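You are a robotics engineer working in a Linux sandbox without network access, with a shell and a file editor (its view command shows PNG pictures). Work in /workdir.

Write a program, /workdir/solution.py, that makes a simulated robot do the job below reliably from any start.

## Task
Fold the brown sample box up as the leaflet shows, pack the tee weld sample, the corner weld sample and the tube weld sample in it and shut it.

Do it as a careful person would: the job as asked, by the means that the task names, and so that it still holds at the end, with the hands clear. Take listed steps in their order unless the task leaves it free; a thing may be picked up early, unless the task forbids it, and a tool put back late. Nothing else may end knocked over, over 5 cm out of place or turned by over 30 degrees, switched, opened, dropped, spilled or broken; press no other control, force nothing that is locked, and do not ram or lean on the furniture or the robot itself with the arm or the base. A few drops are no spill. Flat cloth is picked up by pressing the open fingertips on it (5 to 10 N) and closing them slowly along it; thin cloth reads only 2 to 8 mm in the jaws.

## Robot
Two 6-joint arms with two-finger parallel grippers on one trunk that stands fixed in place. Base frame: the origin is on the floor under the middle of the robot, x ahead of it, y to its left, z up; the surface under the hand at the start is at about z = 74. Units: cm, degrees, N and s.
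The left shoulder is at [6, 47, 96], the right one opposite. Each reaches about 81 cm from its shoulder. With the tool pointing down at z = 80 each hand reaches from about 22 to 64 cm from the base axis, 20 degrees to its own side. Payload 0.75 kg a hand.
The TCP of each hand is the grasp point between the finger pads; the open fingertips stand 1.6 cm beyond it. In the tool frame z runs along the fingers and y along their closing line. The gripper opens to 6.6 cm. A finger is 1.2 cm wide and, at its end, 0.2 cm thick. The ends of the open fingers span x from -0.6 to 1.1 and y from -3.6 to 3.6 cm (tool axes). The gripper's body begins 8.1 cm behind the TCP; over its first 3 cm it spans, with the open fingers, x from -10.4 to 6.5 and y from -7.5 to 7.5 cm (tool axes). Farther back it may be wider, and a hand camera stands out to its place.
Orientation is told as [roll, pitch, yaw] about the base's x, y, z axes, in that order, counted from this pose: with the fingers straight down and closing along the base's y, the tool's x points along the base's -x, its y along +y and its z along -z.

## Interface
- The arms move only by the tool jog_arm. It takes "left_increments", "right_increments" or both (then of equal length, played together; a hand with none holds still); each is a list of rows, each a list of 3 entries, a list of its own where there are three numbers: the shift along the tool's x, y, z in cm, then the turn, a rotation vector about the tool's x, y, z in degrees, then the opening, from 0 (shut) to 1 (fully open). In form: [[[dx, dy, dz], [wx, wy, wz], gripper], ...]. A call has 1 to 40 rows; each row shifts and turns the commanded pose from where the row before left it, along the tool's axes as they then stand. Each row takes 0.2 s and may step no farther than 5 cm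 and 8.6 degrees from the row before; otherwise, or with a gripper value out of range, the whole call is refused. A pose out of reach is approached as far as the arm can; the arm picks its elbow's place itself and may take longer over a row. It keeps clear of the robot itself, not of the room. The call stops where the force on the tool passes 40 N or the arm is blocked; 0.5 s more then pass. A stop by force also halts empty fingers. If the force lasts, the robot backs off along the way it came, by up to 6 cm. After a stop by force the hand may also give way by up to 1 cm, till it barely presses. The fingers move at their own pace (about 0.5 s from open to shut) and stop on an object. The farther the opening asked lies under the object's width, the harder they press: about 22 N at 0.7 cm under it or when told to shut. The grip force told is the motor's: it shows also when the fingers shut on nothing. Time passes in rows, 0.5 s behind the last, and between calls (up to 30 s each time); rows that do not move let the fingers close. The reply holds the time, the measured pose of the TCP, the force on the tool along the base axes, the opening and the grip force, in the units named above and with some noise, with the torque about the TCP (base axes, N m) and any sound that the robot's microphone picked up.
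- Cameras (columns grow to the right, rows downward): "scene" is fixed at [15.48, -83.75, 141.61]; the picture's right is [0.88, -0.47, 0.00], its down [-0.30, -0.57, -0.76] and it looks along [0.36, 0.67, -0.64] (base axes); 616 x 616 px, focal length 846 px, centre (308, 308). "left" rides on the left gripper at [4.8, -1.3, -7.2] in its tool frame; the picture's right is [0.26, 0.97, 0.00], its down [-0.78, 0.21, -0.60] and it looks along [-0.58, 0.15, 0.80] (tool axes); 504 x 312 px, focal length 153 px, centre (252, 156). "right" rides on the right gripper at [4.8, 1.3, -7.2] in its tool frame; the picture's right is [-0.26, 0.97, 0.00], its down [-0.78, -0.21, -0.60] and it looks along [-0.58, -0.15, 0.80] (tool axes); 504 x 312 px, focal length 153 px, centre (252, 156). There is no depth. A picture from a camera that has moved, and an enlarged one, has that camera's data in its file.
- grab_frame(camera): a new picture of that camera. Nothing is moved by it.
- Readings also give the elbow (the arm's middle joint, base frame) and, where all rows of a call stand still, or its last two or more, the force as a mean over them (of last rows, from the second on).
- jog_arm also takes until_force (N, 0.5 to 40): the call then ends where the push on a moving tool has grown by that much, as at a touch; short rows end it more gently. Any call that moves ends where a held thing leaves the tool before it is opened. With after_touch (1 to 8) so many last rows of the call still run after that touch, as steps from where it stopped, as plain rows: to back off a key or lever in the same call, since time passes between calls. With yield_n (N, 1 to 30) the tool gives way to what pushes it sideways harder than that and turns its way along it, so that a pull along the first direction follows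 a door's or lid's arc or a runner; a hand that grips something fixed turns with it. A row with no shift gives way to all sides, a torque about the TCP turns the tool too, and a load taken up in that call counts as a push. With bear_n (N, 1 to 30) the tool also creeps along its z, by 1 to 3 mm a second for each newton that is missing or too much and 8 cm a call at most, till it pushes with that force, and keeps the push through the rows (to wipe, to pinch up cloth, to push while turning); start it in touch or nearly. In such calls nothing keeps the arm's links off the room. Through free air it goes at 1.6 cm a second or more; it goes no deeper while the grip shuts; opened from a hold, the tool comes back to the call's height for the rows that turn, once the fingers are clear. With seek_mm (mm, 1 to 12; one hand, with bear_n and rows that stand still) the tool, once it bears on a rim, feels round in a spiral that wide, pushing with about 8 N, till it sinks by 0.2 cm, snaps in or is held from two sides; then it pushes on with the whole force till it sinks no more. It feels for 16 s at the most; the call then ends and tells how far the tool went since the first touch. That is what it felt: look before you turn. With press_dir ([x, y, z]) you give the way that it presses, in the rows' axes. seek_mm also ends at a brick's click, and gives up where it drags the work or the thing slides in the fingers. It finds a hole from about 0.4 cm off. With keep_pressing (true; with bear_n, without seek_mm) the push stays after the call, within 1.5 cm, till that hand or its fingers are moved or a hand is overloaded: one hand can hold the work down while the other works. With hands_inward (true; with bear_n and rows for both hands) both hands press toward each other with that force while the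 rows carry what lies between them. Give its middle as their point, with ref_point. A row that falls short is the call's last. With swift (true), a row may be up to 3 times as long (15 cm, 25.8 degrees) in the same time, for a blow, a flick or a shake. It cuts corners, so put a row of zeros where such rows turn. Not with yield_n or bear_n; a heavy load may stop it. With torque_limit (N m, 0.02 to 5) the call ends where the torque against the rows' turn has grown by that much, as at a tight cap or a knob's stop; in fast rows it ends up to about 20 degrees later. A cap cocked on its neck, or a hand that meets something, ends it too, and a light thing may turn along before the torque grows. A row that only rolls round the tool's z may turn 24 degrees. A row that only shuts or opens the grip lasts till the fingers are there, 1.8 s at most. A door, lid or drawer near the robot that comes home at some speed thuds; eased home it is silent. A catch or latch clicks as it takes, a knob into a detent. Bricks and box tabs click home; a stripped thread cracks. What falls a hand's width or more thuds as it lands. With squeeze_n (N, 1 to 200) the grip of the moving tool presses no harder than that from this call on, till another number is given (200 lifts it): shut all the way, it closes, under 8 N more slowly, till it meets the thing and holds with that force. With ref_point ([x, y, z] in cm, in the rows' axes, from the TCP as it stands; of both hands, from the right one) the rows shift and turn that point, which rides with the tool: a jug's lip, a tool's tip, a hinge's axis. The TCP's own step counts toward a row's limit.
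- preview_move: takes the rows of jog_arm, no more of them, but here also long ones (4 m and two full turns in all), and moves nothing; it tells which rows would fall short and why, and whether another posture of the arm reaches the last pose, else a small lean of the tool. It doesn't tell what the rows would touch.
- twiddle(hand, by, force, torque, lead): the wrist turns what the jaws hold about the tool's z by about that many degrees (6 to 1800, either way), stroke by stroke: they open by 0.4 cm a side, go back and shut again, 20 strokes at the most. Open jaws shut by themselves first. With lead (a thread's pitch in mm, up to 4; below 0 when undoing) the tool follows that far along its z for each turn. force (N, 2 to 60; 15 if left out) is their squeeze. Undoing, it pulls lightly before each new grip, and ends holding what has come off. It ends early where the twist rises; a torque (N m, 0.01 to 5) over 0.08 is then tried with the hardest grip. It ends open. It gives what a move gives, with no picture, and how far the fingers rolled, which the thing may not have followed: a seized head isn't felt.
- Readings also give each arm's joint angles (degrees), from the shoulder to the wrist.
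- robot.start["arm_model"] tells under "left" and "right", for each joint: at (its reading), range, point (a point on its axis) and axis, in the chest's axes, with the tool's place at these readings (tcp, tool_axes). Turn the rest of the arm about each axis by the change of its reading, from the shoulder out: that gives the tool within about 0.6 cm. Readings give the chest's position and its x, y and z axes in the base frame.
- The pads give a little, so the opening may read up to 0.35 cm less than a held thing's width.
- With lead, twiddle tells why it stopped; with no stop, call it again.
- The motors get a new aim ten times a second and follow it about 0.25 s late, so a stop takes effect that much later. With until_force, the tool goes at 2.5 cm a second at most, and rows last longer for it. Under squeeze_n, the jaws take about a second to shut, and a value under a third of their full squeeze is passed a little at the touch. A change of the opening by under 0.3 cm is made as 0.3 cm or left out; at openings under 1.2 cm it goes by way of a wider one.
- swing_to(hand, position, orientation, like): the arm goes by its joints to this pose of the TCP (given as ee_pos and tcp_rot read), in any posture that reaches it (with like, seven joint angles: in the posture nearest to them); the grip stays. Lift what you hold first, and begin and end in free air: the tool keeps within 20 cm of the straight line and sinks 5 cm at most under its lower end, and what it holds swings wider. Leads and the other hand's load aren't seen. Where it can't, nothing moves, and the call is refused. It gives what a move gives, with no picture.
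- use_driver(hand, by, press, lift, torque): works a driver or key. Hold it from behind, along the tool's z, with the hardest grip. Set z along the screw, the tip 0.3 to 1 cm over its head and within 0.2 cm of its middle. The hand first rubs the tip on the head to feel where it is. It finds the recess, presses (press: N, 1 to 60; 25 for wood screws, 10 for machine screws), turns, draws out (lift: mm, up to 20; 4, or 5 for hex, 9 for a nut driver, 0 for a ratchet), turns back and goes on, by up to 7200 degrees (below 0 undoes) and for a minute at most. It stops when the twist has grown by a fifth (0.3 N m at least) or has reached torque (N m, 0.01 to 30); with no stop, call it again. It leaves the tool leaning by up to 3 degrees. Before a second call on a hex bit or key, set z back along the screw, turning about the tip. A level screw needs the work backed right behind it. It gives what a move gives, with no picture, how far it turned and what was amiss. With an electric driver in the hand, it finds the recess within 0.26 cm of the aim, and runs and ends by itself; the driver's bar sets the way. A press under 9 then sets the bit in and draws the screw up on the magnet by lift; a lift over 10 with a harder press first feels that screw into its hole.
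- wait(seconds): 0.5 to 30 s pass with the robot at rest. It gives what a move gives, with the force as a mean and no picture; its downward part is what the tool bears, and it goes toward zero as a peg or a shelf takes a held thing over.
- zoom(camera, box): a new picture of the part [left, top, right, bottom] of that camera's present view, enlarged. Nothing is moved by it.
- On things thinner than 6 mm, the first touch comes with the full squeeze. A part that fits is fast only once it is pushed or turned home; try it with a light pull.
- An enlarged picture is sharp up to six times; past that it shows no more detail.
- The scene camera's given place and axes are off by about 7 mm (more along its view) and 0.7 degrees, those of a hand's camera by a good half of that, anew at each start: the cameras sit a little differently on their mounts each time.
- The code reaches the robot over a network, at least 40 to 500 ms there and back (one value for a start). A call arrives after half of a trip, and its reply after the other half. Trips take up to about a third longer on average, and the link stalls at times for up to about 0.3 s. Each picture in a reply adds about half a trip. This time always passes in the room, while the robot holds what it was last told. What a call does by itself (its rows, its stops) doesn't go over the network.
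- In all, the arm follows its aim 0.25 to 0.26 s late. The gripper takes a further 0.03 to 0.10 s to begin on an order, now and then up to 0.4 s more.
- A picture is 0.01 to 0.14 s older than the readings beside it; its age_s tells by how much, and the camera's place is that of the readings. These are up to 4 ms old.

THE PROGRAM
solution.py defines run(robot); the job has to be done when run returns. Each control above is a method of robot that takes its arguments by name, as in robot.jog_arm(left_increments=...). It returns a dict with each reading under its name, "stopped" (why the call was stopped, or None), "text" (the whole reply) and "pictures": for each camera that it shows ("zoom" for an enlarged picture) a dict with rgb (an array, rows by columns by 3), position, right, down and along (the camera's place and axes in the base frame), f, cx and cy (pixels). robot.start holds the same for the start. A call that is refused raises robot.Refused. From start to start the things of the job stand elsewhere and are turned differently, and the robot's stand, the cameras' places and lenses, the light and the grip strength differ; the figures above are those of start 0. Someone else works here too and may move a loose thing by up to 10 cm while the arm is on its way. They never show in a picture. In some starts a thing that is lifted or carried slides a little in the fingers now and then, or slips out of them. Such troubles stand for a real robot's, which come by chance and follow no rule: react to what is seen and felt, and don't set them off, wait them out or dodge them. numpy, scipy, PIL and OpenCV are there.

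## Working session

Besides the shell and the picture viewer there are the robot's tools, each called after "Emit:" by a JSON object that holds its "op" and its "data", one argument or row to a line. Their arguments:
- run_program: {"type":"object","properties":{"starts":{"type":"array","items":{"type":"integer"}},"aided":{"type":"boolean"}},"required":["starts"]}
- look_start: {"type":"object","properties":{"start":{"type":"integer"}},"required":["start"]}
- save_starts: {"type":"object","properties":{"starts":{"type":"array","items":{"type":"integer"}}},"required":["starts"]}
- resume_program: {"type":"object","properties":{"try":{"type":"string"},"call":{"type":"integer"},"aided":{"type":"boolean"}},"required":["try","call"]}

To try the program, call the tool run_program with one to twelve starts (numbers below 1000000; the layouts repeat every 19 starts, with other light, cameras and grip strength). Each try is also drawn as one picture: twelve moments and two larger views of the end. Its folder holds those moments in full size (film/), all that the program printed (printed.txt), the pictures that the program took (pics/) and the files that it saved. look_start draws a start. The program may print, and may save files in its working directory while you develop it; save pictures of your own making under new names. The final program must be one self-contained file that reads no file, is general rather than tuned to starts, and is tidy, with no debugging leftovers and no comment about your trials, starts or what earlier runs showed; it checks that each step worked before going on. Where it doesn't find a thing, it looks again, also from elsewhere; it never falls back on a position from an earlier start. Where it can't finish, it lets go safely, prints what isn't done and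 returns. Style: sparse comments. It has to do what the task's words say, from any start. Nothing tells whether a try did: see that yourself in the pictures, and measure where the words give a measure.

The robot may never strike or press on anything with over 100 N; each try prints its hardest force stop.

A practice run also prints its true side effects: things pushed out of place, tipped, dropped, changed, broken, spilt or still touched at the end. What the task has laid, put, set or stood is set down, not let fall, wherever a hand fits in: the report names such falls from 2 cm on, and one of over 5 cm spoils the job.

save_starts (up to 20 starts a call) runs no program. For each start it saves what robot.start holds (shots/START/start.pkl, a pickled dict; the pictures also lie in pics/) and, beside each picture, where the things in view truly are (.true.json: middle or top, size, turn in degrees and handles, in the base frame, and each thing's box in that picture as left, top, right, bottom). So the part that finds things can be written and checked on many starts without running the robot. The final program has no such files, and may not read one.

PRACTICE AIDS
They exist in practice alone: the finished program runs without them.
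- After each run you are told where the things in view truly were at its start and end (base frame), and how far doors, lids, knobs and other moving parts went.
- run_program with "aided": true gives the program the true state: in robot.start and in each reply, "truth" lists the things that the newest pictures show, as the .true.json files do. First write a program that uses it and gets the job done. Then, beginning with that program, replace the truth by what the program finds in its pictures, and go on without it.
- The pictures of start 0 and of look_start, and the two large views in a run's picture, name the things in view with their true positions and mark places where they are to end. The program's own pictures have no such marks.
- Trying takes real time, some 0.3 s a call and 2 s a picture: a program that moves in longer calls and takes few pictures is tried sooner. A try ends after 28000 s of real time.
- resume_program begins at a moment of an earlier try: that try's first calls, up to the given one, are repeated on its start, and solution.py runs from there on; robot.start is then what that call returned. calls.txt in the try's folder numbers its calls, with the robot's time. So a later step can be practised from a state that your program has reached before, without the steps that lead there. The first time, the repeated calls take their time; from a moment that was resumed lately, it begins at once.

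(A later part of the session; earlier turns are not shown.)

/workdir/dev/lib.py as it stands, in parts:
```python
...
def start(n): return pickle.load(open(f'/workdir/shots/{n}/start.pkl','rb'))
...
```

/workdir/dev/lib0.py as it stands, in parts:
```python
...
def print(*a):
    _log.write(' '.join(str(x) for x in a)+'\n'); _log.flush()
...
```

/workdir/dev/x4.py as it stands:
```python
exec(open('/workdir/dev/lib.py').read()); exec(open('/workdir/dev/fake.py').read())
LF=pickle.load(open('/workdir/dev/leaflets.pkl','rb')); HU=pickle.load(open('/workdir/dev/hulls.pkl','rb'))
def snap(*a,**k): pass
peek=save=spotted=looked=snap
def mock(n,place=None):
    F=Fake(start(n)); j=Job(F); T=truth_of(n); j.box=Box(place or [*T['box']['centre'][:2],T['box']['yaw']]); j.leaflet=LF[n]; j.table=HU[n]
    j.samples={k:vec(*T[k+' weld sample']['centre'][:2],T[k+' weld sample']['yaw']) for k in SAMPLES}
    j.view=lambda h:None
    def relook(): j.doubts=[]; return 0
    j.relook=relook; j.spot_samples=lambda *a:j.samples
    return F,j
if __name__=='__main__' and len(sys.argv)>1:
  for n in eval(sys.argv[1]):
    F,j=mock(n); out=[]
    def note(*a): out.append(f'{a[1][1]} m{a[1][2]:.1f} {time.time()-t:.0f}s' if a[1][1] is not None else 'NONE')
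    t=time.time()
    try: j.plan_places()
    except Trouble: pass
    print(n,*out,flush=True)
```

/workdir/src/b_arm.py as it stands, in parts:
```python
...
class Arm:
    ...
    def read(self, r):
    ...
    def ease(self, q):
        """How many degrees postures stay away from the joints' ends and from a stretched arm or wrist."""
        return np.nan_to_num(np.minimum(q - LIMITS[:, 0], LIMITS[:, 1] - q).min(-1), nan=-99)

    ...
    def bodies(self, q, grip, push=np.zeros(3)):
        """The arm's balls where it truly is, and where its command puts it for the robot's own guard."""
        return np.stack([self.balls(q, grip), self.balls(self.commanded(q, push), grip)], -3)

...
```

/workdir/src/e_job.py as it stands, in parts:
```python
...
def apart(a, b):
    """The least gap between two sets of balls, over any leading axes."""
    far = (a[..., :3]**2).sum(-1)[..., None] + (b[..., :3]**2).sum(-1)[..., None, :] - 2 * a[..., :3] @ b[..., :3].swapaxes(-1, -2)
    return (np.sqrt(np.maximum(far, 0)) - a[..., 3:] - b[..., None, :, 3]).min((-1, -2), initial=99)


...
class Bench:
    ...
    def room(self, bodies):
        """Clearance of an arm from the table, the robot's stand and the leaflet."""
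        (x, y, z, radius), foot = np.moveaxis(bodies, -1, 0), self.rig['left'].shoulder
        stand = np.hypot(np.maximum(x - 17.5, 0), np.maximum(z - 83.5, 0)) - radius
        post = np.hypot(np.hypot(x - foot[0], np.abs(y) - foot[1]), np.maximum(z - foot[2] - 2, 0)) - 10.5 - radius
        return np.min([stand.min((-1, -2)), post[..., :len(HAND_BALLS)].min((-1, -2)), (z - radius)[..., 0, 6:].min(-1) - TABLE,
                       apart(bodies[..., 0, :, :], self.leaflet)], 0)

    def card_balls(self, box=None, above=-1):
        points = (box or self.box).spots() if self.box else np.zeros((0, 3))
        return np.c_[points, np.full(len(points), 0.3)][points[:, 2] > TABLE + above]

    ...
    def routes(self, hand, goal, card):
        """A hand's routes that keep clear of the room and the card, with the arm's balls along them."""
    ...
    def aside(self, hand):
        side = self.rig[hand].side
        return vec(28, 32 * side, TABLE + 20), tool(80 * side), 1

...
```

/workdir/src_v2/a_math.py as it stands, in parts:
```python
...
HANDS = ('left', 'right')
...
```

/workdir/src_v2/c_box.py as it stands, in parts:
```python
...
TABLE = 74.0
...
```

```bash
cd /workdir && cat src/g_lid.py src/i_all.py
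```

```text
# ---------------------------------------------------------------- the lid

STRADDLE = 6.
LEAVES = [('wing', -1), ('wing', 1), 'flap']
BACK_CREASE = vec(0, WALL_Y, HALF_CARD)
STANCES = [{'base': 0, 'back': a} for a in range(0, 72, 8)] + [{'base': a, 'back': 0} for a in range(24, 72, 8)]


def outside(name, radius, **angles):
    """The point of a panel's outer face that lies this far from the middle of its crease, and the way into the panel there."""
    R, t = Box((0, 0, 0), angles).frames()[name]
    return R @ (PANELS[name].pivot + PANELS[name].away * radius - UP * HALF_CARD) + t - UP * TABLE, R[:, 2]


def leaf_crease(name):
    """The middle of the crease of a wing or the flap, and the bearing away from the lid there."""
    return ((0, FLAP_Y), 90) if name == 'flap' else ((name[1] * WING_X, 15.7), 90 - 90 * name[1])


class Lidder(Folder):
    def carry_way(self, place, x, flip, lean):
        p, R = vec(x, -5.3, 1.6), tool(90 * flip - 90, lean, 0)
        boxes = [self.box.towards(place, t) for t in np.linspace(0, 1, 6)]
        way = [(self.box.local(box.world(p)), self.box.axes.T @ box.axes @ R, 0, NO_PUSH) for box in boxes]
        return [(p + UP * 7, R, 0.5, NO_PUSH)] + way

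    def carry_plan(self, place):
        return Ways(partial(self.carry_way, place), lambda x, flip, lean: abs(x) / 10 + abs(lean) / 40, (0, -4, 4), FLIPS, (0, 15, -15, 30, -30)), None

    def carry(self, place):
        """Slides the box to a place by its front wall."""
        if self.box.angles['base'] > 10:
            self.lower()
        hand, *kind = self.set_up(self.carry_plan(place)[0])
        way = self.carry_way(place, *kind)
        self.go(**{hand: [(*way[1][:2], 0.5), way[1]]}, rest=3, step=1)
        self.go(**{hand: way[1:]}, step=1, spin=4, rest=2)
        self.box = Box(place, self.box.angles)
        self.go(**{hand: [(None, None, 0.5), (), (), way[0]]})
        self.relook()

    def tilt_way(self, s, flip, lean):
        """The jaws hold a side and rear the tray up about the back wall's crease."""
        p, R = vec(s * SIDE_X, 3, 1.6), tool(90 * flip, lean, -90)
        way = [(BACK_CREASE + rx(-a) @ (p - BACK_CREASE) + UP * 0.1, rx(-a) @ R, 0, NO_PUSH) for a in np.linspace(0, 94, 5)]
        return [(p + UP * 7, R, 0.45, NO_PUSH)] + way

    def tilt_plan(self):
        return Ways(self.tilt_way, lambda s, flip, lean: abs(lean - 35) / 20, SIDES, FLIPS, (40, 35, 30, 20)), None

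    def raise_back(self):
        """Creases the back wall against the table; it comes up when the tray is set down again."""
        hand, *kind = self.set_up(self.tilt_plan()[0])
        way, self.doubts = self.tilt_way(*kind), [STANCES]
        self.go(**{hand: (*way[1][:2], 0.45)}, free=True)
        self.go(**{hand: way[1]}, rest=4)
        self.go(**{hand: way[2:]}, spin=4)
        peek(self, 'peak')
        self.rig.wait(10)
        self.go(**{hand: way[-2:0:-1]}, step=1.2, spin=4, rest=2)
        self.go(**{hand: [(None, None, 0.45), (), (), (), (way[1][0] + UP * 8,)]})
        self.box = self.box.bent({'back': 44})
        self.relook()

    def bend_way(self, name, skew, flip, first, peak):
        """The jaws take a wing or the flap from its edge and turn it about its crease."""
        L, t = Box((0, 0, 0), self.box.angles).frames()['lid']
        crease = L @ vec(*leaf_crease(name)[0], HALF_CARD) + t - UP * TABLE
        out, inner, along = L @ PANELS[name].away, L[:, 2], L[:, int(name != 'flap')]

        def point(a, back, low, grip):
            radial, normal = out * cos(a) + inner * sin(a), inner * cos(a) - out * sin(a)
            R = axes(-radial * cos(skew) - along * sin(skew), normal * flip)
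            return crease + 1.2 * radial - low * inner - back * R[:, 2], R, grip, NO_PUSH

        rest = 0.6 * (peak - 15)
        return ([point(first, 5, 1, 1), point(first, 0, 1, 1), point(first, 0, 1, 0.2), point(first, 0, 0.5, 0)]
                + [point(a, 0, 0.5, 0) for a in (*np.linspace(first, peak, 5)[1:], (peak + rest) / 2, rest)]
                + [point(rest, 0, 0.5, 0.6), point(rest, 5, 0.5, 0.6)])

    def bend_plan(self, name):
        skews, peaks = ((0, 20, -20, 40, -40), (85, 70)) if name == 'flap' else ((20, 30, 42, 55), (105, 85, 70))
        return (Ways(partial(self.bend_way, name), lambda skew, flip, first, peak: (peaks[0] - peak) / 60 + (first - 35) / 30 + abs(skew) / 100,
                     skews, FLIPS, (35, 45, 55), peaks), tip_holds([(0, 0.5), (4, 0.5), (-4, 0.5)], -90))

    def bend(self, name):
        if self.box.angles['base'] > 10:
            self.lower()
        hand, *kind = self.set_up(*self.bend_plan(name))
        way, self.doubts = self.bend_way(name, *kind), [any_angle(name, -24, 80)]
        self.go(**{hand: way[:2]}, free=True)
        self.go(**{hand: way[2:4]}, rest=2)
        self.go(**{hand: way[4:8]})
        peek(self, 'peak')
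        self.go(**{hand: way[8:]})
        self.box = self.box.bent({name: 0.6 * (kind[3] - 20)})
        self.relook()

    def crease_way(self, plane):
        """The inner fingertip holds the lid on the table while the outer one leans over and folds the leaf in."""
        way = [plane.finger(-3.8, 0.1 + plane.floor + 0.2 * sin(lean), -lean, gap, (-inward, -17), outer=False) for lean, gap, inward in (
            (4, SPAN, 0), (9, 5.9, 1), (17, 5, 2), (24, 4.2, 2), (27, 3.3, 2), (26, 2.6, 2), (22, 2, 2), (15, 1.6, 2), (7, 1.5, 1))]
        raised = np.linspace(self.box.angles['back'] + 25, 5, 5)
        return [(BACK_CREASE + rx(a) @ (way[0][0] - BACK_CREASE), *way[0][1:3], NO_PUSH) for a in raised] + way

    def crease_plan(self, name):
        origin, outward = leaf_crease(name)
        return plane_ways(self.crease_way, [origin], outward, TILTS + (30, -30), slice(1, 10 if name == 'flap' else None, 2)), None

    def crease(self, name):
        """Wings are folded flat, so that they stand square; the flap less far, so that it will spring against the front wall."""
        hand, plane = self.set_up(self.crease_plan(name)[0])
        way, self.doubts = self.crease_way(plane), [STANCES, any_angle(name, 0, 120)]
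        depth = 5 + (self.whim > 0.5) if name == 'flap' else 8 + (self.whim > 0)
        self.go(**{hand: way[1:5]}, step=1)
        self.go(**{hand: [way[5][:3], way[5]]}, step=0.5)
        self.box = self.box.bent({'back': 0, 'base': self.box.angles['base'] + self.box.angles['back']})
        peek(self, 'down', plane.outer(self.box, self.rig[hand]))
        self.go(**{hand: way[6:5 + depth]}, step=0.35, spin=3, rest=15)
        peek(self, 'peak', plane.outer(self.box, self.rig[hand]))
        away = [plane.finger(-3.8, 0.2 + plane.floor + z, -lean, gap, (0, -force), outer=False)
                for lean, gap, force, z in ((22, 3.5, 3, 0), (15, 6, 0, 0), (15, 6, 0, 8))]
        self.go(**{hand: away})
        self.box = self.box.bent({name: 64 if name == 'flap' else 96})
        self.relook()

    def lower_way(self, x, facing, lean, towards):
        R = tool(facing, lean, towards)
        way = [BACK_CREASE + rx(-a) @ (vec(x, 1.5, 0.4 + lowest(R)) - BACK_CREASE) for a in np.linspace(self.box.angles['base'] + 15, 0, 4)]
        return [(p, R, 0, NO_PUSH) for p in (way[0] + vec(0, 2, 6), *way, way[-1] + UP * 8)]

    def lower(self):
        """Tips the tray back onto its base."""
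        hand, *kind = self.set_up(Ways(self.lower_way, lambda x, facing, lean, towards: lean / 30 + abs(x) / 20 + abs(sin(facing)) * 0.3,
                                       (0, -4, 4), range(0, 360, 45), (10, 20), (45, 90, 135), check=slice(0, None, 2)))
        self.doubts = [STANCES]
        self.go(**{hand: self.lower_way(*kind)[1:]}, step=1)
        self.box = self.box.bent({'base': 0, 'back': self.box.angles['base']})
        self.relook()
        if self.box.angles['base'] > 10:
            raise Trouble('the tray stays reared up')
        self.box = self.box.bent({'base': 0})

    def on_lid(self, lid, lean, facing, tilt, push):
        R = tool(facing, lean, 90) @ ry(tilt)
        p = outside('lid', 4.9, back=90, lid=lid)[0] + UP * 0.5 * abs(sin(tilt))
        return p + vec(0, cos(lean), -sin(lean)) * STRADDLE / 2, R, STRADDLE / SPAN, vec(*push)

    def shut_way(self, facing, tilt):
        """One finger draws the lid's top corner over with its slanted side, bearing down on it; the other ends up behind the back wall."""
        def corner(back, lid, lean, beyond, clear=0.):
            p = outside('lid', FLAP_Y - TOP_Y + HALF_CARD, back=back, lid=lid)[0]
            return (p - vec(0, sin(lean), cos(lean)) * beyond + vec(0, cos(lean), -sin(lean)) * (0.3 + 0.28 * beyond + clear + STRADDLE / 2),
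                    tool(facing, lean, 90) @ ry(tilt), STRADDLE / SPAN, NO_PUSH)

        back, lid = self.box.angles['back'], self.box.angles['lid']
        return [corner(back, lid, 20, -4, 2), corner(back, lid, 20, 1.5, 2), corner(60, lid + 3, 16, 1.5), corner(80, lid + 6, 4, 1.7),
                corner(91, 12, -8, 2.5), corner(91, 24, -15, 4), corner(91, 35, -17, 5.2),
                *[self.on_lid(lid, lean, facing, tilt, (0, 0, -2.5)) for lid, lean in ((46, -8), (56, 8), (62, 20), (66, 32))]]

    def tuck_way(self, lid, facing, lean, towards):
        """The shut fingertips push the flap in while the lid stands a little open, and go down with it."""
        R, way, rest = tool(facing, lean, towards), [], self.box.angles['flap']
        for lid, flap, radius, force in ((lid, rest - 35, 2.5, 0), (lid, rest, 2, 0), (lid, (rest + 108) / 2, 1.9, 3), (lid, 108, 1.8, 5), (79, 104, 1.6, 5)):
            p, inward = outside('flap', radius, back=89, lid=lid, flap=flap)
            way.append((p - inward * 0.3, R, 0, vec(0, force, 0)))
        return [(way[0][0] + vec(0, -3, 1), R, 0, NO_PUSH), *way]

    def shut_plan(self):
        return (Ways(partial(self.tuck_way, 66), lambda facing, lean, towards: abs(towards + 90) / 100 + 0.3 * abs(sin(facing)),
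                     range(0, 360, 45), (20, 35, 50), range(-130, -49, 20), check=slice(1, None, 2)),
                Ways(self.shut_way, lambda facing, tilt: abs(tilt) / 40, (0, 180), (0, 15, -15, 30, -30)), True)

    def shut(self):
        choice = self.share(*self.shut_plan())
        if not choice:
            raise Trouble('the hands cannot both get at the lid')
        _, other, tuck_kind, kind = choice
        note('share', choice)
        hand = OTHER[other]
        self.hover(**{hand: self.shut_way(*kind)[0], other: self.local_aside(other)})
        if self.relook() > 2:
            raise Trouble('the box has moved')
        way, stances = self.shut_way(*kind), [{'back': back, 'lid': lid} for back, lid in product(range(40, 91, 10), range(0, 91, 10))]
        self.doubts = [stances, any_angle('flap', 20, 110)]
        self.go(**{hand: way[1:]}, step=0.7, spin=4)
        self.box = self.box.bent({'back': 91, 'lid': 63})
        self.hover(**{other: self.tuck_way(63, *tuck_kind)[0]})
        self.relook()
        snap(self, (0, 0, 5), 13, 'ready')
        tuck, self.doubts = self.tuck_way(self.box.angles['lid'] + 1, *tuck_kind), [stances, any_angle('flap', 20, 110)]
        self.go(**{other: tuck[1:-1], hand: (None, None, None, (0, -2, -2.5))}, step=0.5, rest=1)
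        snap(self, (0, 0, 5), 13, 'pushed')
        self.go(**{hand: self.on_lid(80, 32, *kind, (0, -3, -6)), other: tuck[-1]}, step=0.3, rest=1)
        snap(self, (0, 0, 5), 13, 'in')
        self.go(**{hand: self.on_lid(84, 32, *kind, (0, 0, -6)), other: [(vec(0, -5.8, 5), None, None, NO_PUSH), tuck[0]]})
        self.go(**{hand: self.on_lid(91, 32, *kind, (0, 0, -5))}, step=0.3, rest=3)
        snap(self, (0, 0, 5), 13, 'down')
        self.go(**{hand: [(None, None, None, NO_PUSH), (way[-1][0] + vec(0, 1, 12),)]})
        self.box = self.box.bent({'back': 89, 'lid': 92, 'flap': 86})
        self.rig.wait(5)
        self.relook()


# ---------------------------------------------------------------- the whole job

class Job(Packer):
    def choose_place(self, angles, liked, feet, plans):
        """The place nearest to the liked one where the table bears the feet and the hands can do the steps."""
        now, best = self.box, (-np.inf, None)
        self.box = Box(now.place, angles)
        plans = [plan() for plan in plans]
        changes = np.array(list(product(np.arange(-12, 12.1, 1.5), np.arange(-18, 18.1, 1.5), range(-24, 25, 6))))
        for cost, place in sorted(zip(length(changes / (7, 7, 20)), liked + changes), key=lambda c: c[0]):
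            if 2 - cost <= best[0]:
                break
            self.box = Box(place, angles)
            if self.inland(self.box.world(feet)).min() > 0 and apart(self.card_balls(), self.leaflet) > 1:
                margin = 2
                for i, plan in enumerate(plans):
                    margin = min(margin, (self.share(*plan) or [-np.inf])[0])
                    if margin - cost <= best[0]:
                        plans.insert(0, plans.pop(i))
                        break
                else:
                    best = (margin - cost, place, margin)
        self.box = now
        note('place', best)
        if best[1] is None:
            raise Trouble('there is no room to fold the box')
        return best[1]

    def plan_places(self, side=1):
        """Where each stage is done: with the lid pointing ahead and to the left or, failing that, to the right."""
        def liked(x, y, yaw):
            return vec(x, y * side, 90 + side * (yaw - 90))

        def feet(*points):
            return [(s * x, y, 0) for x, y in points for s in SIDES]

        places, tray, base = {}, {**WALLS, **TRAY}, feet((6, -3.5), (6, 20))
        try:
            places['ears'] = self.choose_place({**WALLS, **dict.fromkeys(EARS, -20)}, liked(37.5, -5, -42), feet((15, -2), (15, 2), (9, -5.5)), [
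                *[partial(self.side_plan, s) for s in SIDES], *[partial(self.ear_plan, name) for name in EARS]])
            places['front'] = self.choose_place(WALLS, places['ears'], feet((3, -16.5)), [partial(self.front_plan, self.raise_way)])
            places['roll'] = self.choose_place({**WALLS, 'front': 44}, places['front'], feet((9, -7.5)), [partial(self.front_plan, self.roll_way)])
            places['back'] = self.choose_place(tray, liked(38, 0, -36), base, [self.tilt_plan])
            places['leaves'] = self.choose_place({**tray, 'back': 42}, liked(34, -6, -36), base,
                                                 [partial(plan, name) for plan in (self.bend_plan, self.crease_plan) for name in LEAVES])
            places['lid'] = self.choose_place({**tray, 'back': 40, 'flap': 60, **dict.fromkeys(LEAVES[:2], 95)}, liked(35, -1, -33),
                                              feet((6, -5.5)), [self.shut_plan])
        except Trouble:
            if side < 0:
                raise
            return self.plan_places(-1)
        return places

    def bring(self, stage, within):
        """Drags or carries the box to the place for a stage, unless it is near enough."""
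        place = self.places[stage]
        for _ in range(12):
            if self.box.off(place) < within:
                return
            (self.carry if self.locked else self.drag)(place)
            within = max(within, 1.3)
        raise Trouble('the box does not come to its place')

    def settle(self, stage):
        self.insist('bring the box within reach', partial(self.bring, stage, 0), lambda: self.box.off(self.places[stage]) < 1.3)
        return partial(self.bring, stage)

    def clear_the_way(self):
        stops = [self.box.place, *self.drag_stops(self.places['ears']), *self.places.values()]
        swept = np.concatenate([Box(a).towards(b, t).bent(TRAY if i >= len(stops) - 4 else {}).spots()[::2]
                                for i, (a, b) in enumerate(zip(stops, stops[1:])) for t in np.linspace(0, 1, 9)])
        for name in SAMPLES:
            self.insist('put the %s sample aside' % name, partial(self.park, name, swept), lambda: not self.in_the_way(name, swept), tries=6)

    def reached(self, name, angle):
        return lambda: self.box.angles[name] > angle

    def prepare(self):
        self.find_things()
        views = self.take_stock(4)
        self.table = table_sides(views)
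        self.spot_samples(views)
        self.places = self.plan_places()
        save(self, 'survey')
        self.clear_the_way()
        save(self, 'cleared')
        self.settle('ears')
        self.take_stock(4)

    def fold_sides(self):
        bring = partial(self.bring, 'ears')
        for s in SIDES:
            self.insist('fold a side up', partial(self.fold_side, s), self.reached(('side', s), 76), bring, tries=6)
        save(self, 'sides')
        for name in EARS:
            self.insist('fold an ear in', partial(self.fold_ear, name), self.reached(name, 62), bring)

    def fold_front(self):
        self.insist('raise the front wall', self.raise_front, self.reached('front', 28), self.settle('front'))
        save(self, 'raised')
        self.insist('lock the front wall', self.lock_front, lambda: self.locked, partial(self.bring, 'roll'))

    def lock_front(self):
        if self.whim or min(self.box.angles['side', s] for s in SIDES) < 82:
            self.right_sides()
        self.roll_front()

    def fold_back(self):
        self.insist('raise the back wall', self.raise_back, lambda: self.box.angles['back'] + self.box.angles['base'] > 30, partial(self.bring, 'back'))

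    def fold_leaf(self, name):
        (self.bend if self.box.angles[name] < 24 else self.crease)(name)

    def fold_leaves(self):
        for least in ((24, 24, 24), (90, 90, 50)):
            for name, angle in zip(LEAVES, least):
                self.insist('fold the wings and the flap', partial(self.fold_leaf, name), self.reached(name, angle),
                            partial(self.bring, 'leaves') if self.box.angles['base'] < 10 else None)
            save(self, 'leaves%d' % angle)

    def pack_all(self):
        self.insist('set the tray down', self.lower, lambda: self.box.angles['base'] < 10)
        self.settle('lid')
        save(self, 'carried')
        for name in SAMPLES:
            self.insist('pack the %s sample' % name, partial(self.pack, name), partial(self.packed, name), tries=7)

    def shut_lid(self):
        self.insist('shut the lid', self.shut, lambda: min(self.box.angles['back'], self.box.angles['lid']) > 78, tries=2)
        self.withdraw()


STAGES = {'finding the things': Job.prepare, 'folding the sides and ears': Job.fold_sides, 'locking the front wall': Job.fold_front,
          'raising the back wall': Job.fold_back, 'folding the wings and the flap': Job.fold_leaves,
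          'packing the samples': Job.pack_all, 'shutting the lid': Job.shut_lid}


def run(robot):
    job, left = Job(robot), list(STAGES)
    try:
        while left:
            STAGES[left[0]](job)
            left.pop(0)
    except Trouble as trouble:
        print('Gave up: %s. Not done: %s.' % (trouble, ', '.join(left)))
        try:
            job.withdraw()
        except Trouble:
            print('The hands could not draw back fully.')
```

```bash
cd /workdir && cat src/h_pack.py; cat dev/x6.py; ls dev; ls runs | tail -20
```

```text
# ---------------------------------------------------------------- the samples

SLOTS = {'tee': (-5, 0.3), 'corner': (0, 0.3), 'tube': (5, 0.3)}
JAWS = {'tee': (0.1, 2.4), 'corner': (0.1, 2.4), 'tube': (1.8, 4.6)}
GRIP_TILTS = [(a, 0) for a in (0, 15, -15, 28, -28, 40, -40)] + list(product((0, 20, -20), (9, -9)))
DETOURS = [[]] + [[(x * s, y) for x, y in stops[first:]] for s in SIDES for first in (0, 1)
                  for stops in ([(13.8, 24), (13.8, 7), (9, 0.5)], [(19, 18), (19, 0)])]


class Packer(Lidder):
    def carry_line(self, name, goal, via):
        """The places (x, y, yaw), in the box's axes, by which a sample gets to a goal."""
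        start = vec(*self.box.local((*self.samples[name][:2], TABLE))[:2], wrap(self.samples[name][2] - self.box.place[2]))
        stops, t = np.array([start[:2], *via, goal[:2]]), np.linspace(0, 1, 12)
        along = np.r_[0, np.cumsum(length(np.diff(stops, axis=0)) + 0.01)]
        return np.stack([*(np.interp(t * along[-1], along, c) for c in stops.T), start[2] + (goal[2] - start[2]) * t], 1)

    def transfer_way(self, name, course, turned, tilt):
        """The jaws take a sample by its upright part and carry it low, round the lid and over the wall."""
        R, way = tool(turned) @ ry(tilt[0]) @ rx(tilt[1]), []
        low, line = 0.85 + lowest(R), self.carry_line(name, *course)
        for (x, y, _), A in zip(line, rz(line[:, 2])):
            high = 5 if self.locked and abs(x) < 20 and abs(y) < 17 else 2.8
            way.append((vec(x, y, low + high) + A[:, 1] * SAMPLES[name][2], A @ R, 0, NO_PUSH))
        first, last = ((vec(*p[:2], low), R, JAWS[name][1] / SPAN, NO_PUSH) for p, R, _, _ in (way[0], way[-1]))
        return [(first[0] + UP * 7, *first[1:]), first, *way, last]

    def plan_transfer(self, name, goals, vias):
        def clear(course):
            load = np.array([(*self.box.world((x, y, 5.8)), 4) for x, y, _ in self.carry_line(name, *course)])
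            return self.inland(load).min() > min(2, *self.inland(load[[0, -1]])) - 0.5 and apart(load[1:], np.r_[lid, self.leaflet]) > 0

        best, walls, lid = (-np.inf, None), self.card_balls(above=1), self.card_balls(above=4.6)
        courses = list(filter(clear, product(goals, vias)))
        if not courses:
            return None
        ways = Ways(partial(self.transfer_way, name), lambda course, turned, tilt: abs(tilt[0]) / 14 + abs(tilt[1]) / 8 + len(course[1]) / 6,
                    courses, range(0, 360, 45 if name == 'tube' else 180), GRIP_TILTS)
        ways.cost += length(np.diff(ways.p, axis=1)).sum(1) / 40 + length(np.diff(ways.R[..., 0], axis=1)).sum(1) / 5
        for hand in HANDS:
            other = self.rig[OTHER[hand]]
            idle = other.balls(other.solve(*self.aside(other.name)[:2]), 1)
            kinds, bodies, margins = self.postures(hand, ways)
            scores = np.minimum(margins, 3) - ways.cost[kinds] - self.whim * self.rng.random(len(kinds))
            for i in np.argsort(-scores):
                balls = bodies[i, :, 0]
                if scores[i] > best[0] and min(apart(balls, lid).min(), apart(balls[:, 6:], walls).min(), apart(balls, idle).min() - 1) > 0:
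                    best = (scores[i], (hand, ways.kinds[kinds[i]]))
        return best[1]

    def peer(self, hand, spot, askew):
        """A hand's goal above a spot, its jaws turned as near as may be to a bearing."""
        ways = Ways(lambda facing, lean, towards: [(self.box.local(vec(*spot[:2], TABLE + 10)), self.box.axes.T @ tool(facing, lean, towards), 1, NO_PUSH)],
                    lambda facing, lean, towards: lean / 25 + abs(sin(facing - askew)) * 2, range(0, 360, 20), (0, 20, 40), range(0, 360, 45))
        kinds, bodies, margins = self.postures(hand, ways)
        if len(kinds):
            arm = self.rig[hand]
            turned = np.abs(arm.solve(self.box.world(ways.p[kinds, 0]), self.box.axes @ ways.R[kinds, 0]) - arm.q).max(1)
            margins = np.minimum(margins, apart(bodies[:, 0, 0], self.card_balls(above=1)))
            return ways.way(*ways.kinds[kinds[(np.minimum(margins, 3) - ways.cost[kinds] - turned / 200).argmax()]])[0]

    def search(self, name):
        """Looks for a sample round its last known place, then all over the table."""
        last = self.samples.pop(name, None)
        spots = [] if last is None else [last]
        for spot in spots + [(32, 25), (32, -25), (48, 18), (48, -18), (35, 0), (55, 0), (30, 42), (30, -42), (50, -38)]:
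            hand, views = HANDS[int(spot[1] < 0)], []
            for askew in (0, 90):
                goal = self.peer(hand, spot, askew)
                if goal:
                    self.hover(**{hand: (goal[0] + UP * 5, *goal[1:]), OTHER[hand]: self.local_aside(OTHER[hand])})
                    views.append(self.view(hand))
            if name in self.spot_samples(views + [self.view('scene')]):
                return
        raise Trouble('the %s sample is not to be found' % name)

    def transfer(self, name, choice):
        if not choice:
            raise Trouble('no hand can move the %s sample' % name)
        (hand, kind), expected = choice, self.samples[name]
        note('transfer', name, choice)
        arm, way = self.rig[hand], self.transfer_way(name, *kind)
        self.let_go()
        self.hover(**{hand: self.peer(hand, expected, expected[2] + 90) or way[0], OTHER[hand]: self.local_aside(OTHER[hand])})
        views = [self.view(hand)]
        self.hover(**{hand: (*way[0][:2], 0.8)})
        if name not in self.spot_samples(views + [self.view(hand)], expected):
            return self.search(name)
        place, period = self.samples[name], {'tee': 180, 'corner': 360, 'tube': 90}[name]
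        place[2] -= period * np.round((place[2] - expected[2]) / period)
        if Box(place).off(expected) > 4:
            return
        way, (x, y, yaw) = self.transfer_way(name, *kind), kind[0][0]
        self.go(**{hand: [(way[1][0] + UP * 3, *way[1][1:]), way[1]]}, free=True)
        self.go(**{hand: (None, None, 0)}, rest=3)
        self.rig.carrying = hand
        try:
            for leg, step in ((way[2], 1), (way[3:-1], 1.6), ((way[-1][0] + UP * 1.2,), 1), ((way[-1][0] + UP * 0.1 + UP * 0.2 * bool(self.locked),), 0.5)):
                note('  gap', arm.gap)
                if arm.gap < JAWS[name][0]:
                    raise Trouble('the %s sample is not in the jaws' % name)
                self.go(**{hand: leg}, step=step, free=step > 0.5)
        except Trouble:
            if arm.gap > JAWS[name][0]:
                k = 2 + np.argmin([length(point[0][:2] - self.tip(hand)[:2]) for point in way[2:-1]])
                self.go(**{hand: way[k:1:-1] + [(way[1][0] + UP * 0.1,)]}, step=1)
            self.samples[name] = vec(*arm.pose()[0][:2], place[2])
            raise
        self.rig.carrying = None
        self.samples[name] = vec(*self.box.world((x, y, 0))[:2], self.box.place[2] + yaw)
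        self.go(**{hand: [(None, None, way[-1][2] * 0.85), (), (), (way[-1][0] + UP * 9,)]})
        self.go(**{hand: (None, None, 0.8)})
        if name not in self.spot_samples([self.view(hand)], self.samples[name]):
            self.search(name)

    def packed(self, name):
        if name not in self.samples:
            return False
        x, y, yaw = self.samples[name]
        corners = self.box.local(vec(x, y, TABLE) + sample_parts(name)[0] @ rz(-yaw))
        return (np.abs(corners[:, :2] - (0, 0.2)) < (8.2, 4.2)).all()

    def plan_rest(self, name, swept, liking):
        """The way to the best liked of the free spots that lie clear of the card."""
        spots, yaw = GRID[::6, ::6].reshape(-1, 3), wrap(self.samples[name][2] - self.box.place[2])
        things = [(swept, 7.5), (self.leaflet, 12)] + [(place[None], 9) for other, place in self.samples.items() if other != name]
        free = np.all([length(spots[:, None, :2] - points[:, :2]).min(1, initial=99) > gap for points, gap in things], 0)
        handy = np.min([np.abs(length(spots[:, :2] - arm.shoulder[:2]) - 40) for arm in self.rig.arms.values()], 0) < 17
        spots = sorted(spots[free & handy & (self.inland(spots) > 6) & (spots[:, 0] > 26)], key=lambda spot: length(spot[:2] - liking[:2]))
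        for i in range(0, min(len(spots), 64), 8):
            choice = self.plan_transfer(name, [(*self.box.local(spot)[:2], yaw + twist) for spot in spots[i:i + 8] for twist in (0, 60, -60)], [[]])
            if choice:
                return choice

    def pack(self, name):
        """Takes a sample to its place in the box or, if no hand can do that, to a spot nearer to it."""
        if name not in self.samples:
            return self.search(name)
        goals = [(*SLOTS[name], yaw) for yaw in range(-270, 271, 90 if name == 'tube' else 180)]
        self.transfer(name, self.plan_transfer(name, goals, DETOURS) or self.plan_rest(name, self.box.spots(), self.box.origin))

    def in_the_way(self, name, swept):
        return name not in self.samples or length(swept[:, :2] - self.samples[name][:2]).min() < 5.5

    def park(self, name, swept):
        """Sets a sample down clear of where the card will be."""
        if name not in self.samples:
            return self.search(name)
        self.transfer(name, self.plan_rest(name, swept, self.samples[name]))

# whole job on the kinematic stand-in
import sys
args=sys.argv[1:]; sys.argv=sys.argv[:1]
exec(open('/workdir/dev/x4.py').read())
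JAWS={k:(-1,v[1]) for k,v in JAWS.items()}
for n in eval(args[0]):
    F,j=mock(n); out=[]; t=time.time()
    def note(*a):
        if a[0].startswith('TROUBLE'): out.append(str(a[1:]))
        if len(args)>1: print(*a)
    def roll(orig=j.roll_front):
        orig(); j.box,j.locked=j.box.bent(TRAY),list(TRAY)
    j.roll_front=roll
    type(j).anchor=property(lambda s:None,lambda s,v:None)
    j.take_stock=lambda n:None; j.find_things=lambda:None; table_sides=lambda v:j.table
    try:
        for name,st in STAGES.items(): st(j); L=np.array(F.log); out.append(f'{F.clock:.0f}:{L.min(0)[1:].round(0).astype(int)}'); F.log=[]
    except Trouble as e: out.append('GAVE UP '+str(e))
    print(n,f'{time.time()-t:.0f}s',*out,flush=True)
base.py
blank.py
dbg.py
e1.py
e10.py
e11.py
e2.py
e3.py
e4.py
e5.py
e6.py
e7.py
e8.py
e9.py
f1.py
f2.py
f3.py
f3_air.py
f4.py
f5.py
fake.py
g1.py
g_lid_air.py
geom.py
hulls.pkl
kin.py
last.sh
leaflets.pkl
lg.sh
lib.py
lib0.py
log.sh
mk.sh
mock.py
mont.py
outl.py
pnp.py
rect.py
t1.py
t10.py
t11.py
t2.py
t3.py
t4.py
t5.py
t6.py
t7.py
t8.py
t9.py
top.py
u1.py
u2.py
u3.py
u4.py
u5.py
u6.py
u7.py
v1.py
v2.py
w1.py
w2.py
w3.py
w4.py
x1.py
x2.py
x3.py
x4.py
x5.py
x6.py
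x7.py
y1.py
y2.py
y3.py
076_start8
077_start8
078_start0
078_start13
078_start2
078_start8
079_start0
080_start0
081_start8
082_start8
083_start8
084_start13
085_start19
085_start20
085_start21
085_start23
085_start27
085_start28
085_start29
085_start31
```

```bash
cd /workdir && cat dev/x4.py dev/mock.py dev/fake.py 2>/dev/null | head -150; cat runs/085_start19/log.txt; ls runs/085_start19 runs/085_start19/pics
```

```text
exec(open('/workdir/dev/lib.py').read()); exec(open('/workdir/dev/fake.py').read())
LF=pickle.load(open('/workdir/dev/leaflets.pkl','rb')); HU=pickle.load(open('/workdir/dev/hulls.pkl','rb'))
def snap(*a,**k): pass
peek=save=spotted=looked=snap
def mock(n,place=None):
    F=Fake(start(n)); j=Job(F); T=truth_of(n); j.box=Box(place or [*T['box']['centre'][:2],T['box']['yaw']]); j.leaflet=LF[n]; j.table=HU[n]
    j.samples={k:vec(*T[k+' weld sample']['centre'][:2],T[k+' weld sample']['yaw']) for k in SAMPLES}
    j.view=lambda h:None
    def relook(): j.doubts=[]; return 0
    j.relook=relook; j.spot_samples=lambda *a:j.samples
    return F,j
if __name__=='__main__' and len(sys.argv)>1:
  for n in eval(sys.argv[1]):
    F,j=mock(n); out=[]
    def note(*a): out.append(f'{a[1][1]} m{a[1][2]:.1f} {time.time()-t:.0f}s' if a[1][1] is not None else 'NONE')
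    t=time.time()
    try: j.plan_places()
    except Trouble: pass
    print(n,*out,flush=True)
exec(open('/workdir/dev/u6.py').read().split("if __name__")[0])
def angs(*a): return ''
def tparse(*a): return ''
def save(j,n): F.report(n)
def guard(f): return f
_n=note
def note(*a):
    if isinstance(a[0],str) and a[0] in ('share',): _n(*a)
F,j=mock(8,Packer,eval(sys.argv[2]) if len(sys.argv)>2 else None)
exec(open(sys.argv[1]).read()); run(j)
# kinematic stand-in for the robot: checks paths offline
class Fake:
    class Refused(Exception): pass
    verbose=False
    def __init__(s,S):
        s.start=S; s.arms={h:Arm(h,S) for h in HANDS}; s.cmd={h:a.told for h,a in s.arms.items()}; s.q={h:a.q for h,a in s.arms.items()}; s.g={h:1. for h in HANDS}; s.clock=0; s.log=[]
    def reply(s):
        r=dict(s.start,clock=round(s.clock,1),stopped=None,text='')
        for h,a in s.arms.items():
            p,R=s.cmd[h]; q=s.q[h]; k=-a.side
            r[h+'_ee_pos']=list(p); r[h+'_tcp_rot']=Rotation.from_matrix(R@DOWN.T).as_euler('xyz',degrees=True); r[h+'_joint angles']=[k*q[0],q[1],0,q[2],k*q[3],q[4],k*q[5]]; r[h+'_finger_gap']=6.6*s.g[h]; r[h+'_grip_force']=0
        return r
    def jog_arm(s,**kw):
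        rows={h:kw[h+'_increments'] for h in HANDS if h+'_increments' in kw}; n=len(next(iter(rows.values()))); assert all(len(r)==n for r in rows.values()) and 0<n<=40
        for i in range(n):
            for h in rows:
                d,w,g=rows[h][i]; k=3 if kw.get('swift') else 1; assert np.linalg.norm(d)<=5*k and np.linalg.norm(w)<=8.6*k and 0<=g<=1,(d,w,g)
                p,R=s.cmd[h]; s.cmd[h]=(p+R@d,R@turn(w)); s.g[h]=g; a=s.arms[h]; q=a.ik(s.cmd[h][0]+s.cmd[h][1]@TIP,s.cmd[h][1],s.q[h]); assert q is not None; s.q[h]=q
                if a.ease(q)<2 and s.verbose: print('  EASE',h,q.round(0),s.cmd[h][0].round(0),kw.get('swift'))
            B={h:s.arms[h].balls(s.q[h],s.g[h]) for h in HANDS}
            s.log.append((s.clock+.2*i,apart(*B.values()),*[s.arms[h].ease(s.q[h]) for h in HANDS],*[(B[h][6:,2]-B[h][6:,3]).min()-74 for h in HANDS]))
        s.clock+=.2*n+.7; return s.reply()
    def grab_frame(s,camera): return s.reply()
    def zoom(s,**k): return s.reply()
    def wait(s,seconds): s.clock+=seconds; return s.reply()
    def report(s,tag=''):
        if s.log: L=np.array(s.log); print(f'{tag:14s} t={s.clock:.0f} apart/easeL/easeR/lowL/lowR',L.min(0)[1:].round(1)); s.log=[]
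leaflet [  0.95  72.   -17.5   74.   -99.  ]
TROUBLE survey there is no free way for the hands
GAVE UP there is no free way for the hands
  snap #2 t=0  [ 51.  -21.5 144. ] err[-0.7  0.4 -2. ]
runs/085_start19:
calls.txt
film
film.png
log.txt
pics
printed.txt
solution.py

runs/085_start19/pics:
000_left.json
000_left.png
000_right.json
000_right.png
000_scene.json
000_scene.png
001_scene.json
001_scene.png
002_zoom.json
002_zoom.png
```

```bash
cd /workdir && cat dev/lib.py; cat > dev/z1.py <<'EOF'
import sys
args=sys.argv[1:]; sys.argv=sys.argv[:1]
exec(open('/workdir/dev/x4.py').read())
F,j=mock(0)
for h in HANDS:
    arm=j.rig[h]; goal=j.aside(h); card=j.card_balls()
    print(h,arm.q.round(0),arm.goal[0])
    print(len(j.routes(h,goal,card)))
    for back in (0,7):
      for rise in (0,19,25):
        route=j.route(arm,*goal[:2],rise,back)
        if route is None: print(None); continue
        balls=arm.bodies(route,1)
        gaps=np.c_[j.room(balls)-1,apart(balls[:,0],card)-1,balls[:,0,0,2]-TABLE-5,arm.ease(route)/4-1]
        print(back,rise,gaps.min(0).round(1),gaps[0].round(1),gaps[-1].round(1))
EOF
python3 dev/z1.py
```

```text
import sys,os,glob,pickle,json
def note(*a): print(*a)
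for _f in sorted(glob.glob('/workdir/src/*.py')): exec(compile(open(_f).read().replace('angle > 155','angle > 955'),_f,'exec'))
np.set_printoptions(precision=2,suppress=True,linewidth=200)
def start(n): return pickle.load(open(f'/workdir/shots/{n}/start.pkl','rb'))
def newest(): return max(glob.glob('/workdir/runs/*'),key=os.path.getmtime)
import time
def truth_of(n):
    t=json.load(open(f'/workdir/shots/{n}/pics/000_scene.true.json'))['things']
    for k in ('left','right'): t+=json.load(open(f'/workdir/shots/{n}/pics/000_{k}.true.json'))['things']
    return {x['name'].replace('brown sample box ','').replace('brown sample box','box'):x for x in t}
def draw(v,box,k=1):
    im=cv2.resize(v.rgb.astype(np.uint8),None,fx=k,fy=k,interpolation=cv2.INTER_CUBIC)
    i,f,uv,n=v.outline(box.frames()); off,ok=v.edges(uv,n,2)
    for u,o,g in zip(uv,off,ok): cv2.circle(im,(int(u[0]*k),int(u[1]*k)),1,(0,255,0) if g and abs(o)<1.2 else (255,0,0),-1)
    return im
def sheet(ims,cols,w=None,path='/tmp/m.png'):
    if w: ims=[cv2.resize(i,(w,int(i.shape[0]*w/i.shape[1])),interpolation=cv2.INTER_AREA) for i in ims]
    H=max(i.shape[0] for i in ims);W=max(i.shape[1] for i in ims); out=np.zeros((H*((len(ims)+cols-1)//cols),W*cols,3),np.uint8)
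    for k,i in enumerate(ims): out[k//cols*H:k//cols*H+i.shape[0],k%cols*W:k%cols*W+i.shape[1]]=i
    cv2.imwrite(path,out[...,::-1])
left [-64.  37.  46.  -0.  98. -64.] [28.37  0.04 97.92]
6
0 0 [ 9.  27.9 16.2  4.3] [17.2 27.9 20.2  4.3] [ 9.  44.7 16.2 11.3]
0 19 [ 9.  27.9 16.2  4.3] [17.2 27.9 20.2  4.3] [ 9.  44.7 16.2 11.3]
0 25 [ 9.  27.9 16.2  3.6] [17.2 27.9 20.2  4.3] [ 9.  44.7 16.2 11.3]
7 0 [ 5.5 27.9 16.2  4.3] [17.2 27.9 20.2  4.3] [ 9.  44.7 16.2 11.3]
7 19 [ 5.5 27.9 16.2  4.3] [17.2 27.9 20.2  4.3] [ 9.  44.7 16.2 11.3]
7 25 [ 6.9 27.9 16.2  3.6] [17.2 27.9 20.2  4.3] [ 9.  44.7 16.2 11.3]
right [12.  3. 95.  0. 83. 12.] [ 41.66 -39.42  99.68]
6
0 0 [ 9.  19.  16.2  9.1] [20.6 24.6 21.9  9.1] [ 9.  19.  16.2 11.3]
0 19 [ 9.  19.  16.2  9.1] [20.6 24.6 21.9  9.1] [ 9.  19.  16.2 11.3]
0 25 [ 9.  19.  16.2  9.1] [20.6 24.6 21.9  9.1] [ 9.  19.  16.2 11.3]
7 0 [ 5.5 19.  16.2  9.1] [20.6 24.6 21.9  9.1] [ 9.  19.  16.2 11.3]
7 19 [ 5.5 19.  16.2  9.1] [20.6 24.6 21.9  9.1] [ 9.  19.  16.2 11.3]
7 25 [ 6.9 19.  16.2  9.1] [20.6 24.6 21.9  9.1] [ 9.  19.  16.2 11.3]
```

View /workdir/runs/085_start19/pics/000_scene.png

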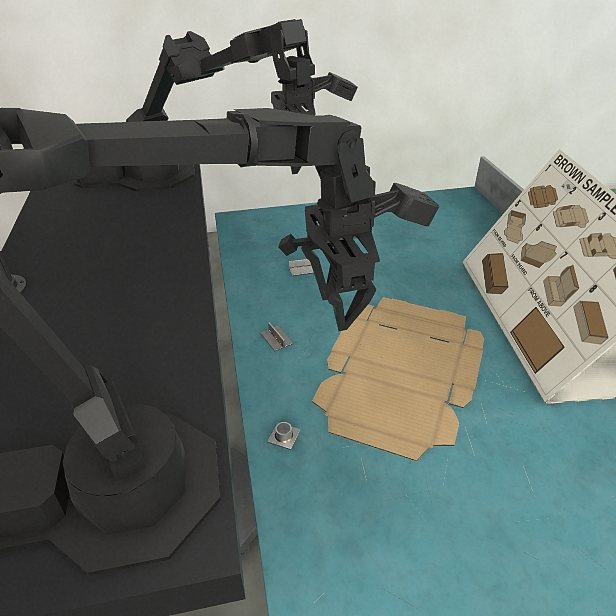

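Emit:
{"op": "save_starts", "data": {
  "starts": [19,20,21,22,23,24,25,26,27,28,29,30,31,32,33,34,35,36,37,38]
}}

```text
shots/19: start.pkl, pics/000_scene.true.json, pics/000_right.true.json, pics/000_left.true.json
shots/20: start.pkl, pics/000_scene.true.json, pics/000_right.true.json, pics/000_left.true.json
shots/21: start.pkl, pics/000_scene.true.json, pics/000_right.true.json, pics/000_left.true.json
shots/22: start.pkl, pics/000_scene.true.json, pics/000_right.true.json, pics/000_left.true.json
shots/23: start.pkl, pics/000_scene.true.json, pics/000_right.true.json, pics/000_left.true.json
shots/24: start.pkl, pics/000_scene.true.json, pics/000_right.true.json, pics/000_left.true.json
shots/25: start.pkl, pics/000_scene.true.json, pics/000_right.true.json, pics/000_left.true.json
shots/26: start.pkl, pics/000_scene.true.json, pics/000_right.true.json, pics/000_left.true.json
shots/27: start.pkl, pics/000_scene.true.json, pics/000_right.true.json, pics/000_left.true.json
shots/28: start.pkl, pics/000_scene.true.json, pics/000_right.true.json, pics/000_left.true.json
shots/29: start.pkl, pics/000_scene.true.json, pics/000_right.true.json, pics/000_left.true.json
shots/30: start.pkl, pics/000_scene.true.json, pics/000_right.true.json, pics/000_left.true.json
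shots/31: start.pkl, pics/000_scene.true.json, pics/000_right.true.json, pics/000_left.true.json
shots/32: start.pkl, pics/000_scene.true.json, pics/000_right.true.json, pics/000_left.true.json
shots/33: start.pkl, pics/000_scene.true.json, pics/000_right.true.json, pics/000_left.true.json
shots/34: start.pkl, pics/000_scene.true.json, pics/000_right.true.json, pics/000_left.true.json
shots/35: start.pkl, pics/000_scene.true.json, pics/000_right.true.json, pics/000_left.true.json
shots/36: start.pkl, pics/000_scene.true.json, pics/000_right.true.json, pics/000_left.true.json
shots/37: start.pkl, pics/000_scene.true.json, pics/000_right.true.json, pics/000_left.true.json
shots/38: start.pkl, pics/000_scene.true.json, pics/000_right.true.json, pics/000_left.true.json
```

```bash
cd /workdir && cat > dev/z1.py <<'EOF'
import sys
args=sys.argv[1:]; sys.argv=sys.argv[:1]
exec(open('/workdir/dev/x4.py').read())
for n in range(19,39):
    S=start(n); print(n,np.round(S['chest position'],1),np.round(S['left_ee_pos']),np.round(S['right_ee_pos']),np.round(S['left_joint angles']),np.round(S['right_joint angles']))
LF[19]=LF[0];HU[19]=HU[0]
F,j=mock(19)
for h in HANDS:
    arm=j.rig[h]; goal=j.aside(h); card=j.card_balls()
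    print(h,arm.q.round(0),arm.goal[0])
    print(len(j.routes(h,goal,card)))
    for back in (0,7):
      for rise in (0,19,25):
        route=j.route(arm,*goal[:2],rise,back)
        if route is None: print(None); continue
        balls=arm.bodies(route,1)
        gaps=np.c_[j.room(balls)-1,apart(balls[:,0],card)-1,balls[:,0,0,2]-TABLE-5,arm.ease(route)/4-1]
        print(back,rise,gaps.min(0).round(1),gaps[0].round(1),gaps[-1].round(1))
EOF
python3 dev/z1.py
```

```text
19 [ 0.  0. 96.] [ 35.   2. 103.] [ 33. -39. 101.] [ 57.  49.   0.  18.   0. 114.  57.] [ 17. -13.   0. 113.   0.  81.  17.]
20 [ 0. -0. 96.] [ 39.  37. 103.] [ 28.  -6. 105.] [17. -2.  0. 97.  0. 86. 17.] [ 62.  24.   0.  58.   0. 100.  61.]
21 [-0.  0. 96.] [38. 18. 99.] [ 34. -10. 102.] [42. 15.  0. 83.  0. 83. 42.] [53. 22.  0. 67.  0. 93. 53.]
22 [-0. -0. 96.] [ 38.  28. 102.] [29. -1. 94.] [31.  3.  0. 94.  0. 84. 31.] [64. 34.  0. 63.  0. 84. 63.]
23 [ 0. -0. 96.] [41. 32. 98.] [28. -7. 94.] [23.  6.  0. 98.  0. 77. 23.] [61. 22.  0. 82.  0. 78. 61.]
24 [-0. -0. 96.] [ 38.  22. 103.] [ 34. -10.  99.] [37. 10.  0. 83.  0. 88. 37.] [53. 23.  0. 72.  0. 86. 53.]
25 [ 0. -0. 96.] [ 41.  26. 101.] [34. -8. 98.] [32. 10.  0. 87.  0. 84. 31.] [54. 26.  0. 68.  0. 87. 54.]
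26 [ 0.  0. 96.] [ 40.  26. 104.] [ 34. -10.  99.] [31.  9.  0. 83.  0. 90. 31.] [53. 22.  0. 72.  0. 87. 53.]
27 [-0. -0. 96.] [ 32.  14. 103.] [ 27. -12. 106.] [51. 13.  0. 79.  0. 89. 51.] [60. 11.  0. 76.  0. 95. 60.]
28 [ 0. -0. 96.] [35.  2. 97.] [ 34. -35.  98.] [57. 42.  0. 44.  0. 96. 57.] [ 24.  -7.   0. 114.   0.  74.  24.]
29 [ 0.  0. 96.] [ 32.  27. 107.] [29.  1. 94.] [37. -6.  0. 95.  0. 93. 37.] [65. 40.  0. 53.  0. 89. 64.]
30 [ 0.  0. 96.] [ 35.  35. 101.] [ 29.  -2. 104.] [ 22.  -6.   0. 108.   0.  80.  22.] [ 63.  34.   0.  42.   0. 105.  63.]
31 [-0.  0. 96.] [36. 21. 97.] [ 34. -11. 103.] [41. 10.  0. 95.  0. 77. 40.] [53. 21.  0. 67.  0. 93. 52.]
32 [ 0.  0. 96.] [ 34.  10. 104.] [ 41. -31. 100.] [53. 22.  0. 63.  0. 96. 53.] [25.  6.  0. 94. -0. 80. 25.]
33 [ 0.  0. 96.] [ 31.  17. 104.] [ 34.  -9. 101.] [50.  8.  0. 83.  0. 90. 50.] [54. 24.  0. 66.  0. 91. 53.]
34 [ 0. -0. 96.] [33. 11. 99.] [ 36. -22.  98.] [52. 20.  0. 77.  0. 85. 52.] [40.  8.  0. 95.  0. 78. 40.]
35 [-0.  0. 96.] [ 33.  14. 102.] [ 33. -13. 101.] [51. 14.  0. 79.  0. 88. 51.] [52. 15.  0. 81. -0. 86. 51.]
36 [ 0.  0. 96.] [41. 33. 98.] [ 34.  -8. 102.] [22.  6.  0. 99.  0. 77. 22.] [54. 27.  0. 59.  0. 94. 54.]
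37 [-0. -0. 96.] [ 36.  28. 101.] [35. -3. 97.] [32.  0.  0. 98. -0. 82. 32.] [57. 39.  0. 48.  0. 94. 56.]
38 [ 0. -0. 96.] [29. -2. 94.] [ 30. -34. 104.] [65. 41.  0. 50.  0. 90. 65.] [ 28. -16.   0. 110.   0.  87.  28.]
left [-57.  49.  18.  -0. 114. -57.] [ 34.84   1.96 101.75]
0
None
None
None
None
None
None
right [ 17. -13. 113.  -0.  81.  17.] [ 32.43 -38.8   99.88]
6
0 0 [ 9.  19.  16.2  9.5] [12.7 24.8 22.1  9.5] [ 9.  19.  16.2 11.3]
0 19 [ 9.  19.  16.2  9.5] [12.7 24.8 22.1  9.5] [ 9.  19.  16.2 11.3]
0 25 [ 9.  19.  16.2  9.5] [12.7 24.8 22.1  9.5] [ 9.  19.  16.2 11.3]
7 0 [ 5.5 19.  16.2  9.4] [12.7 24.8 22.1  9.5] [ 9.  19.  16.2 11.3]
7 19 [ 5.5 19.  16.2  9.4] [12.7 24.8 22.1  9.5] [ 9.  19.  16.2 11.3]
7 25 [ 6.9 19.  16.2  9.4] [12.7 24.8 22.1  9.5] [ 9.  19.  16.2 11.3]
```

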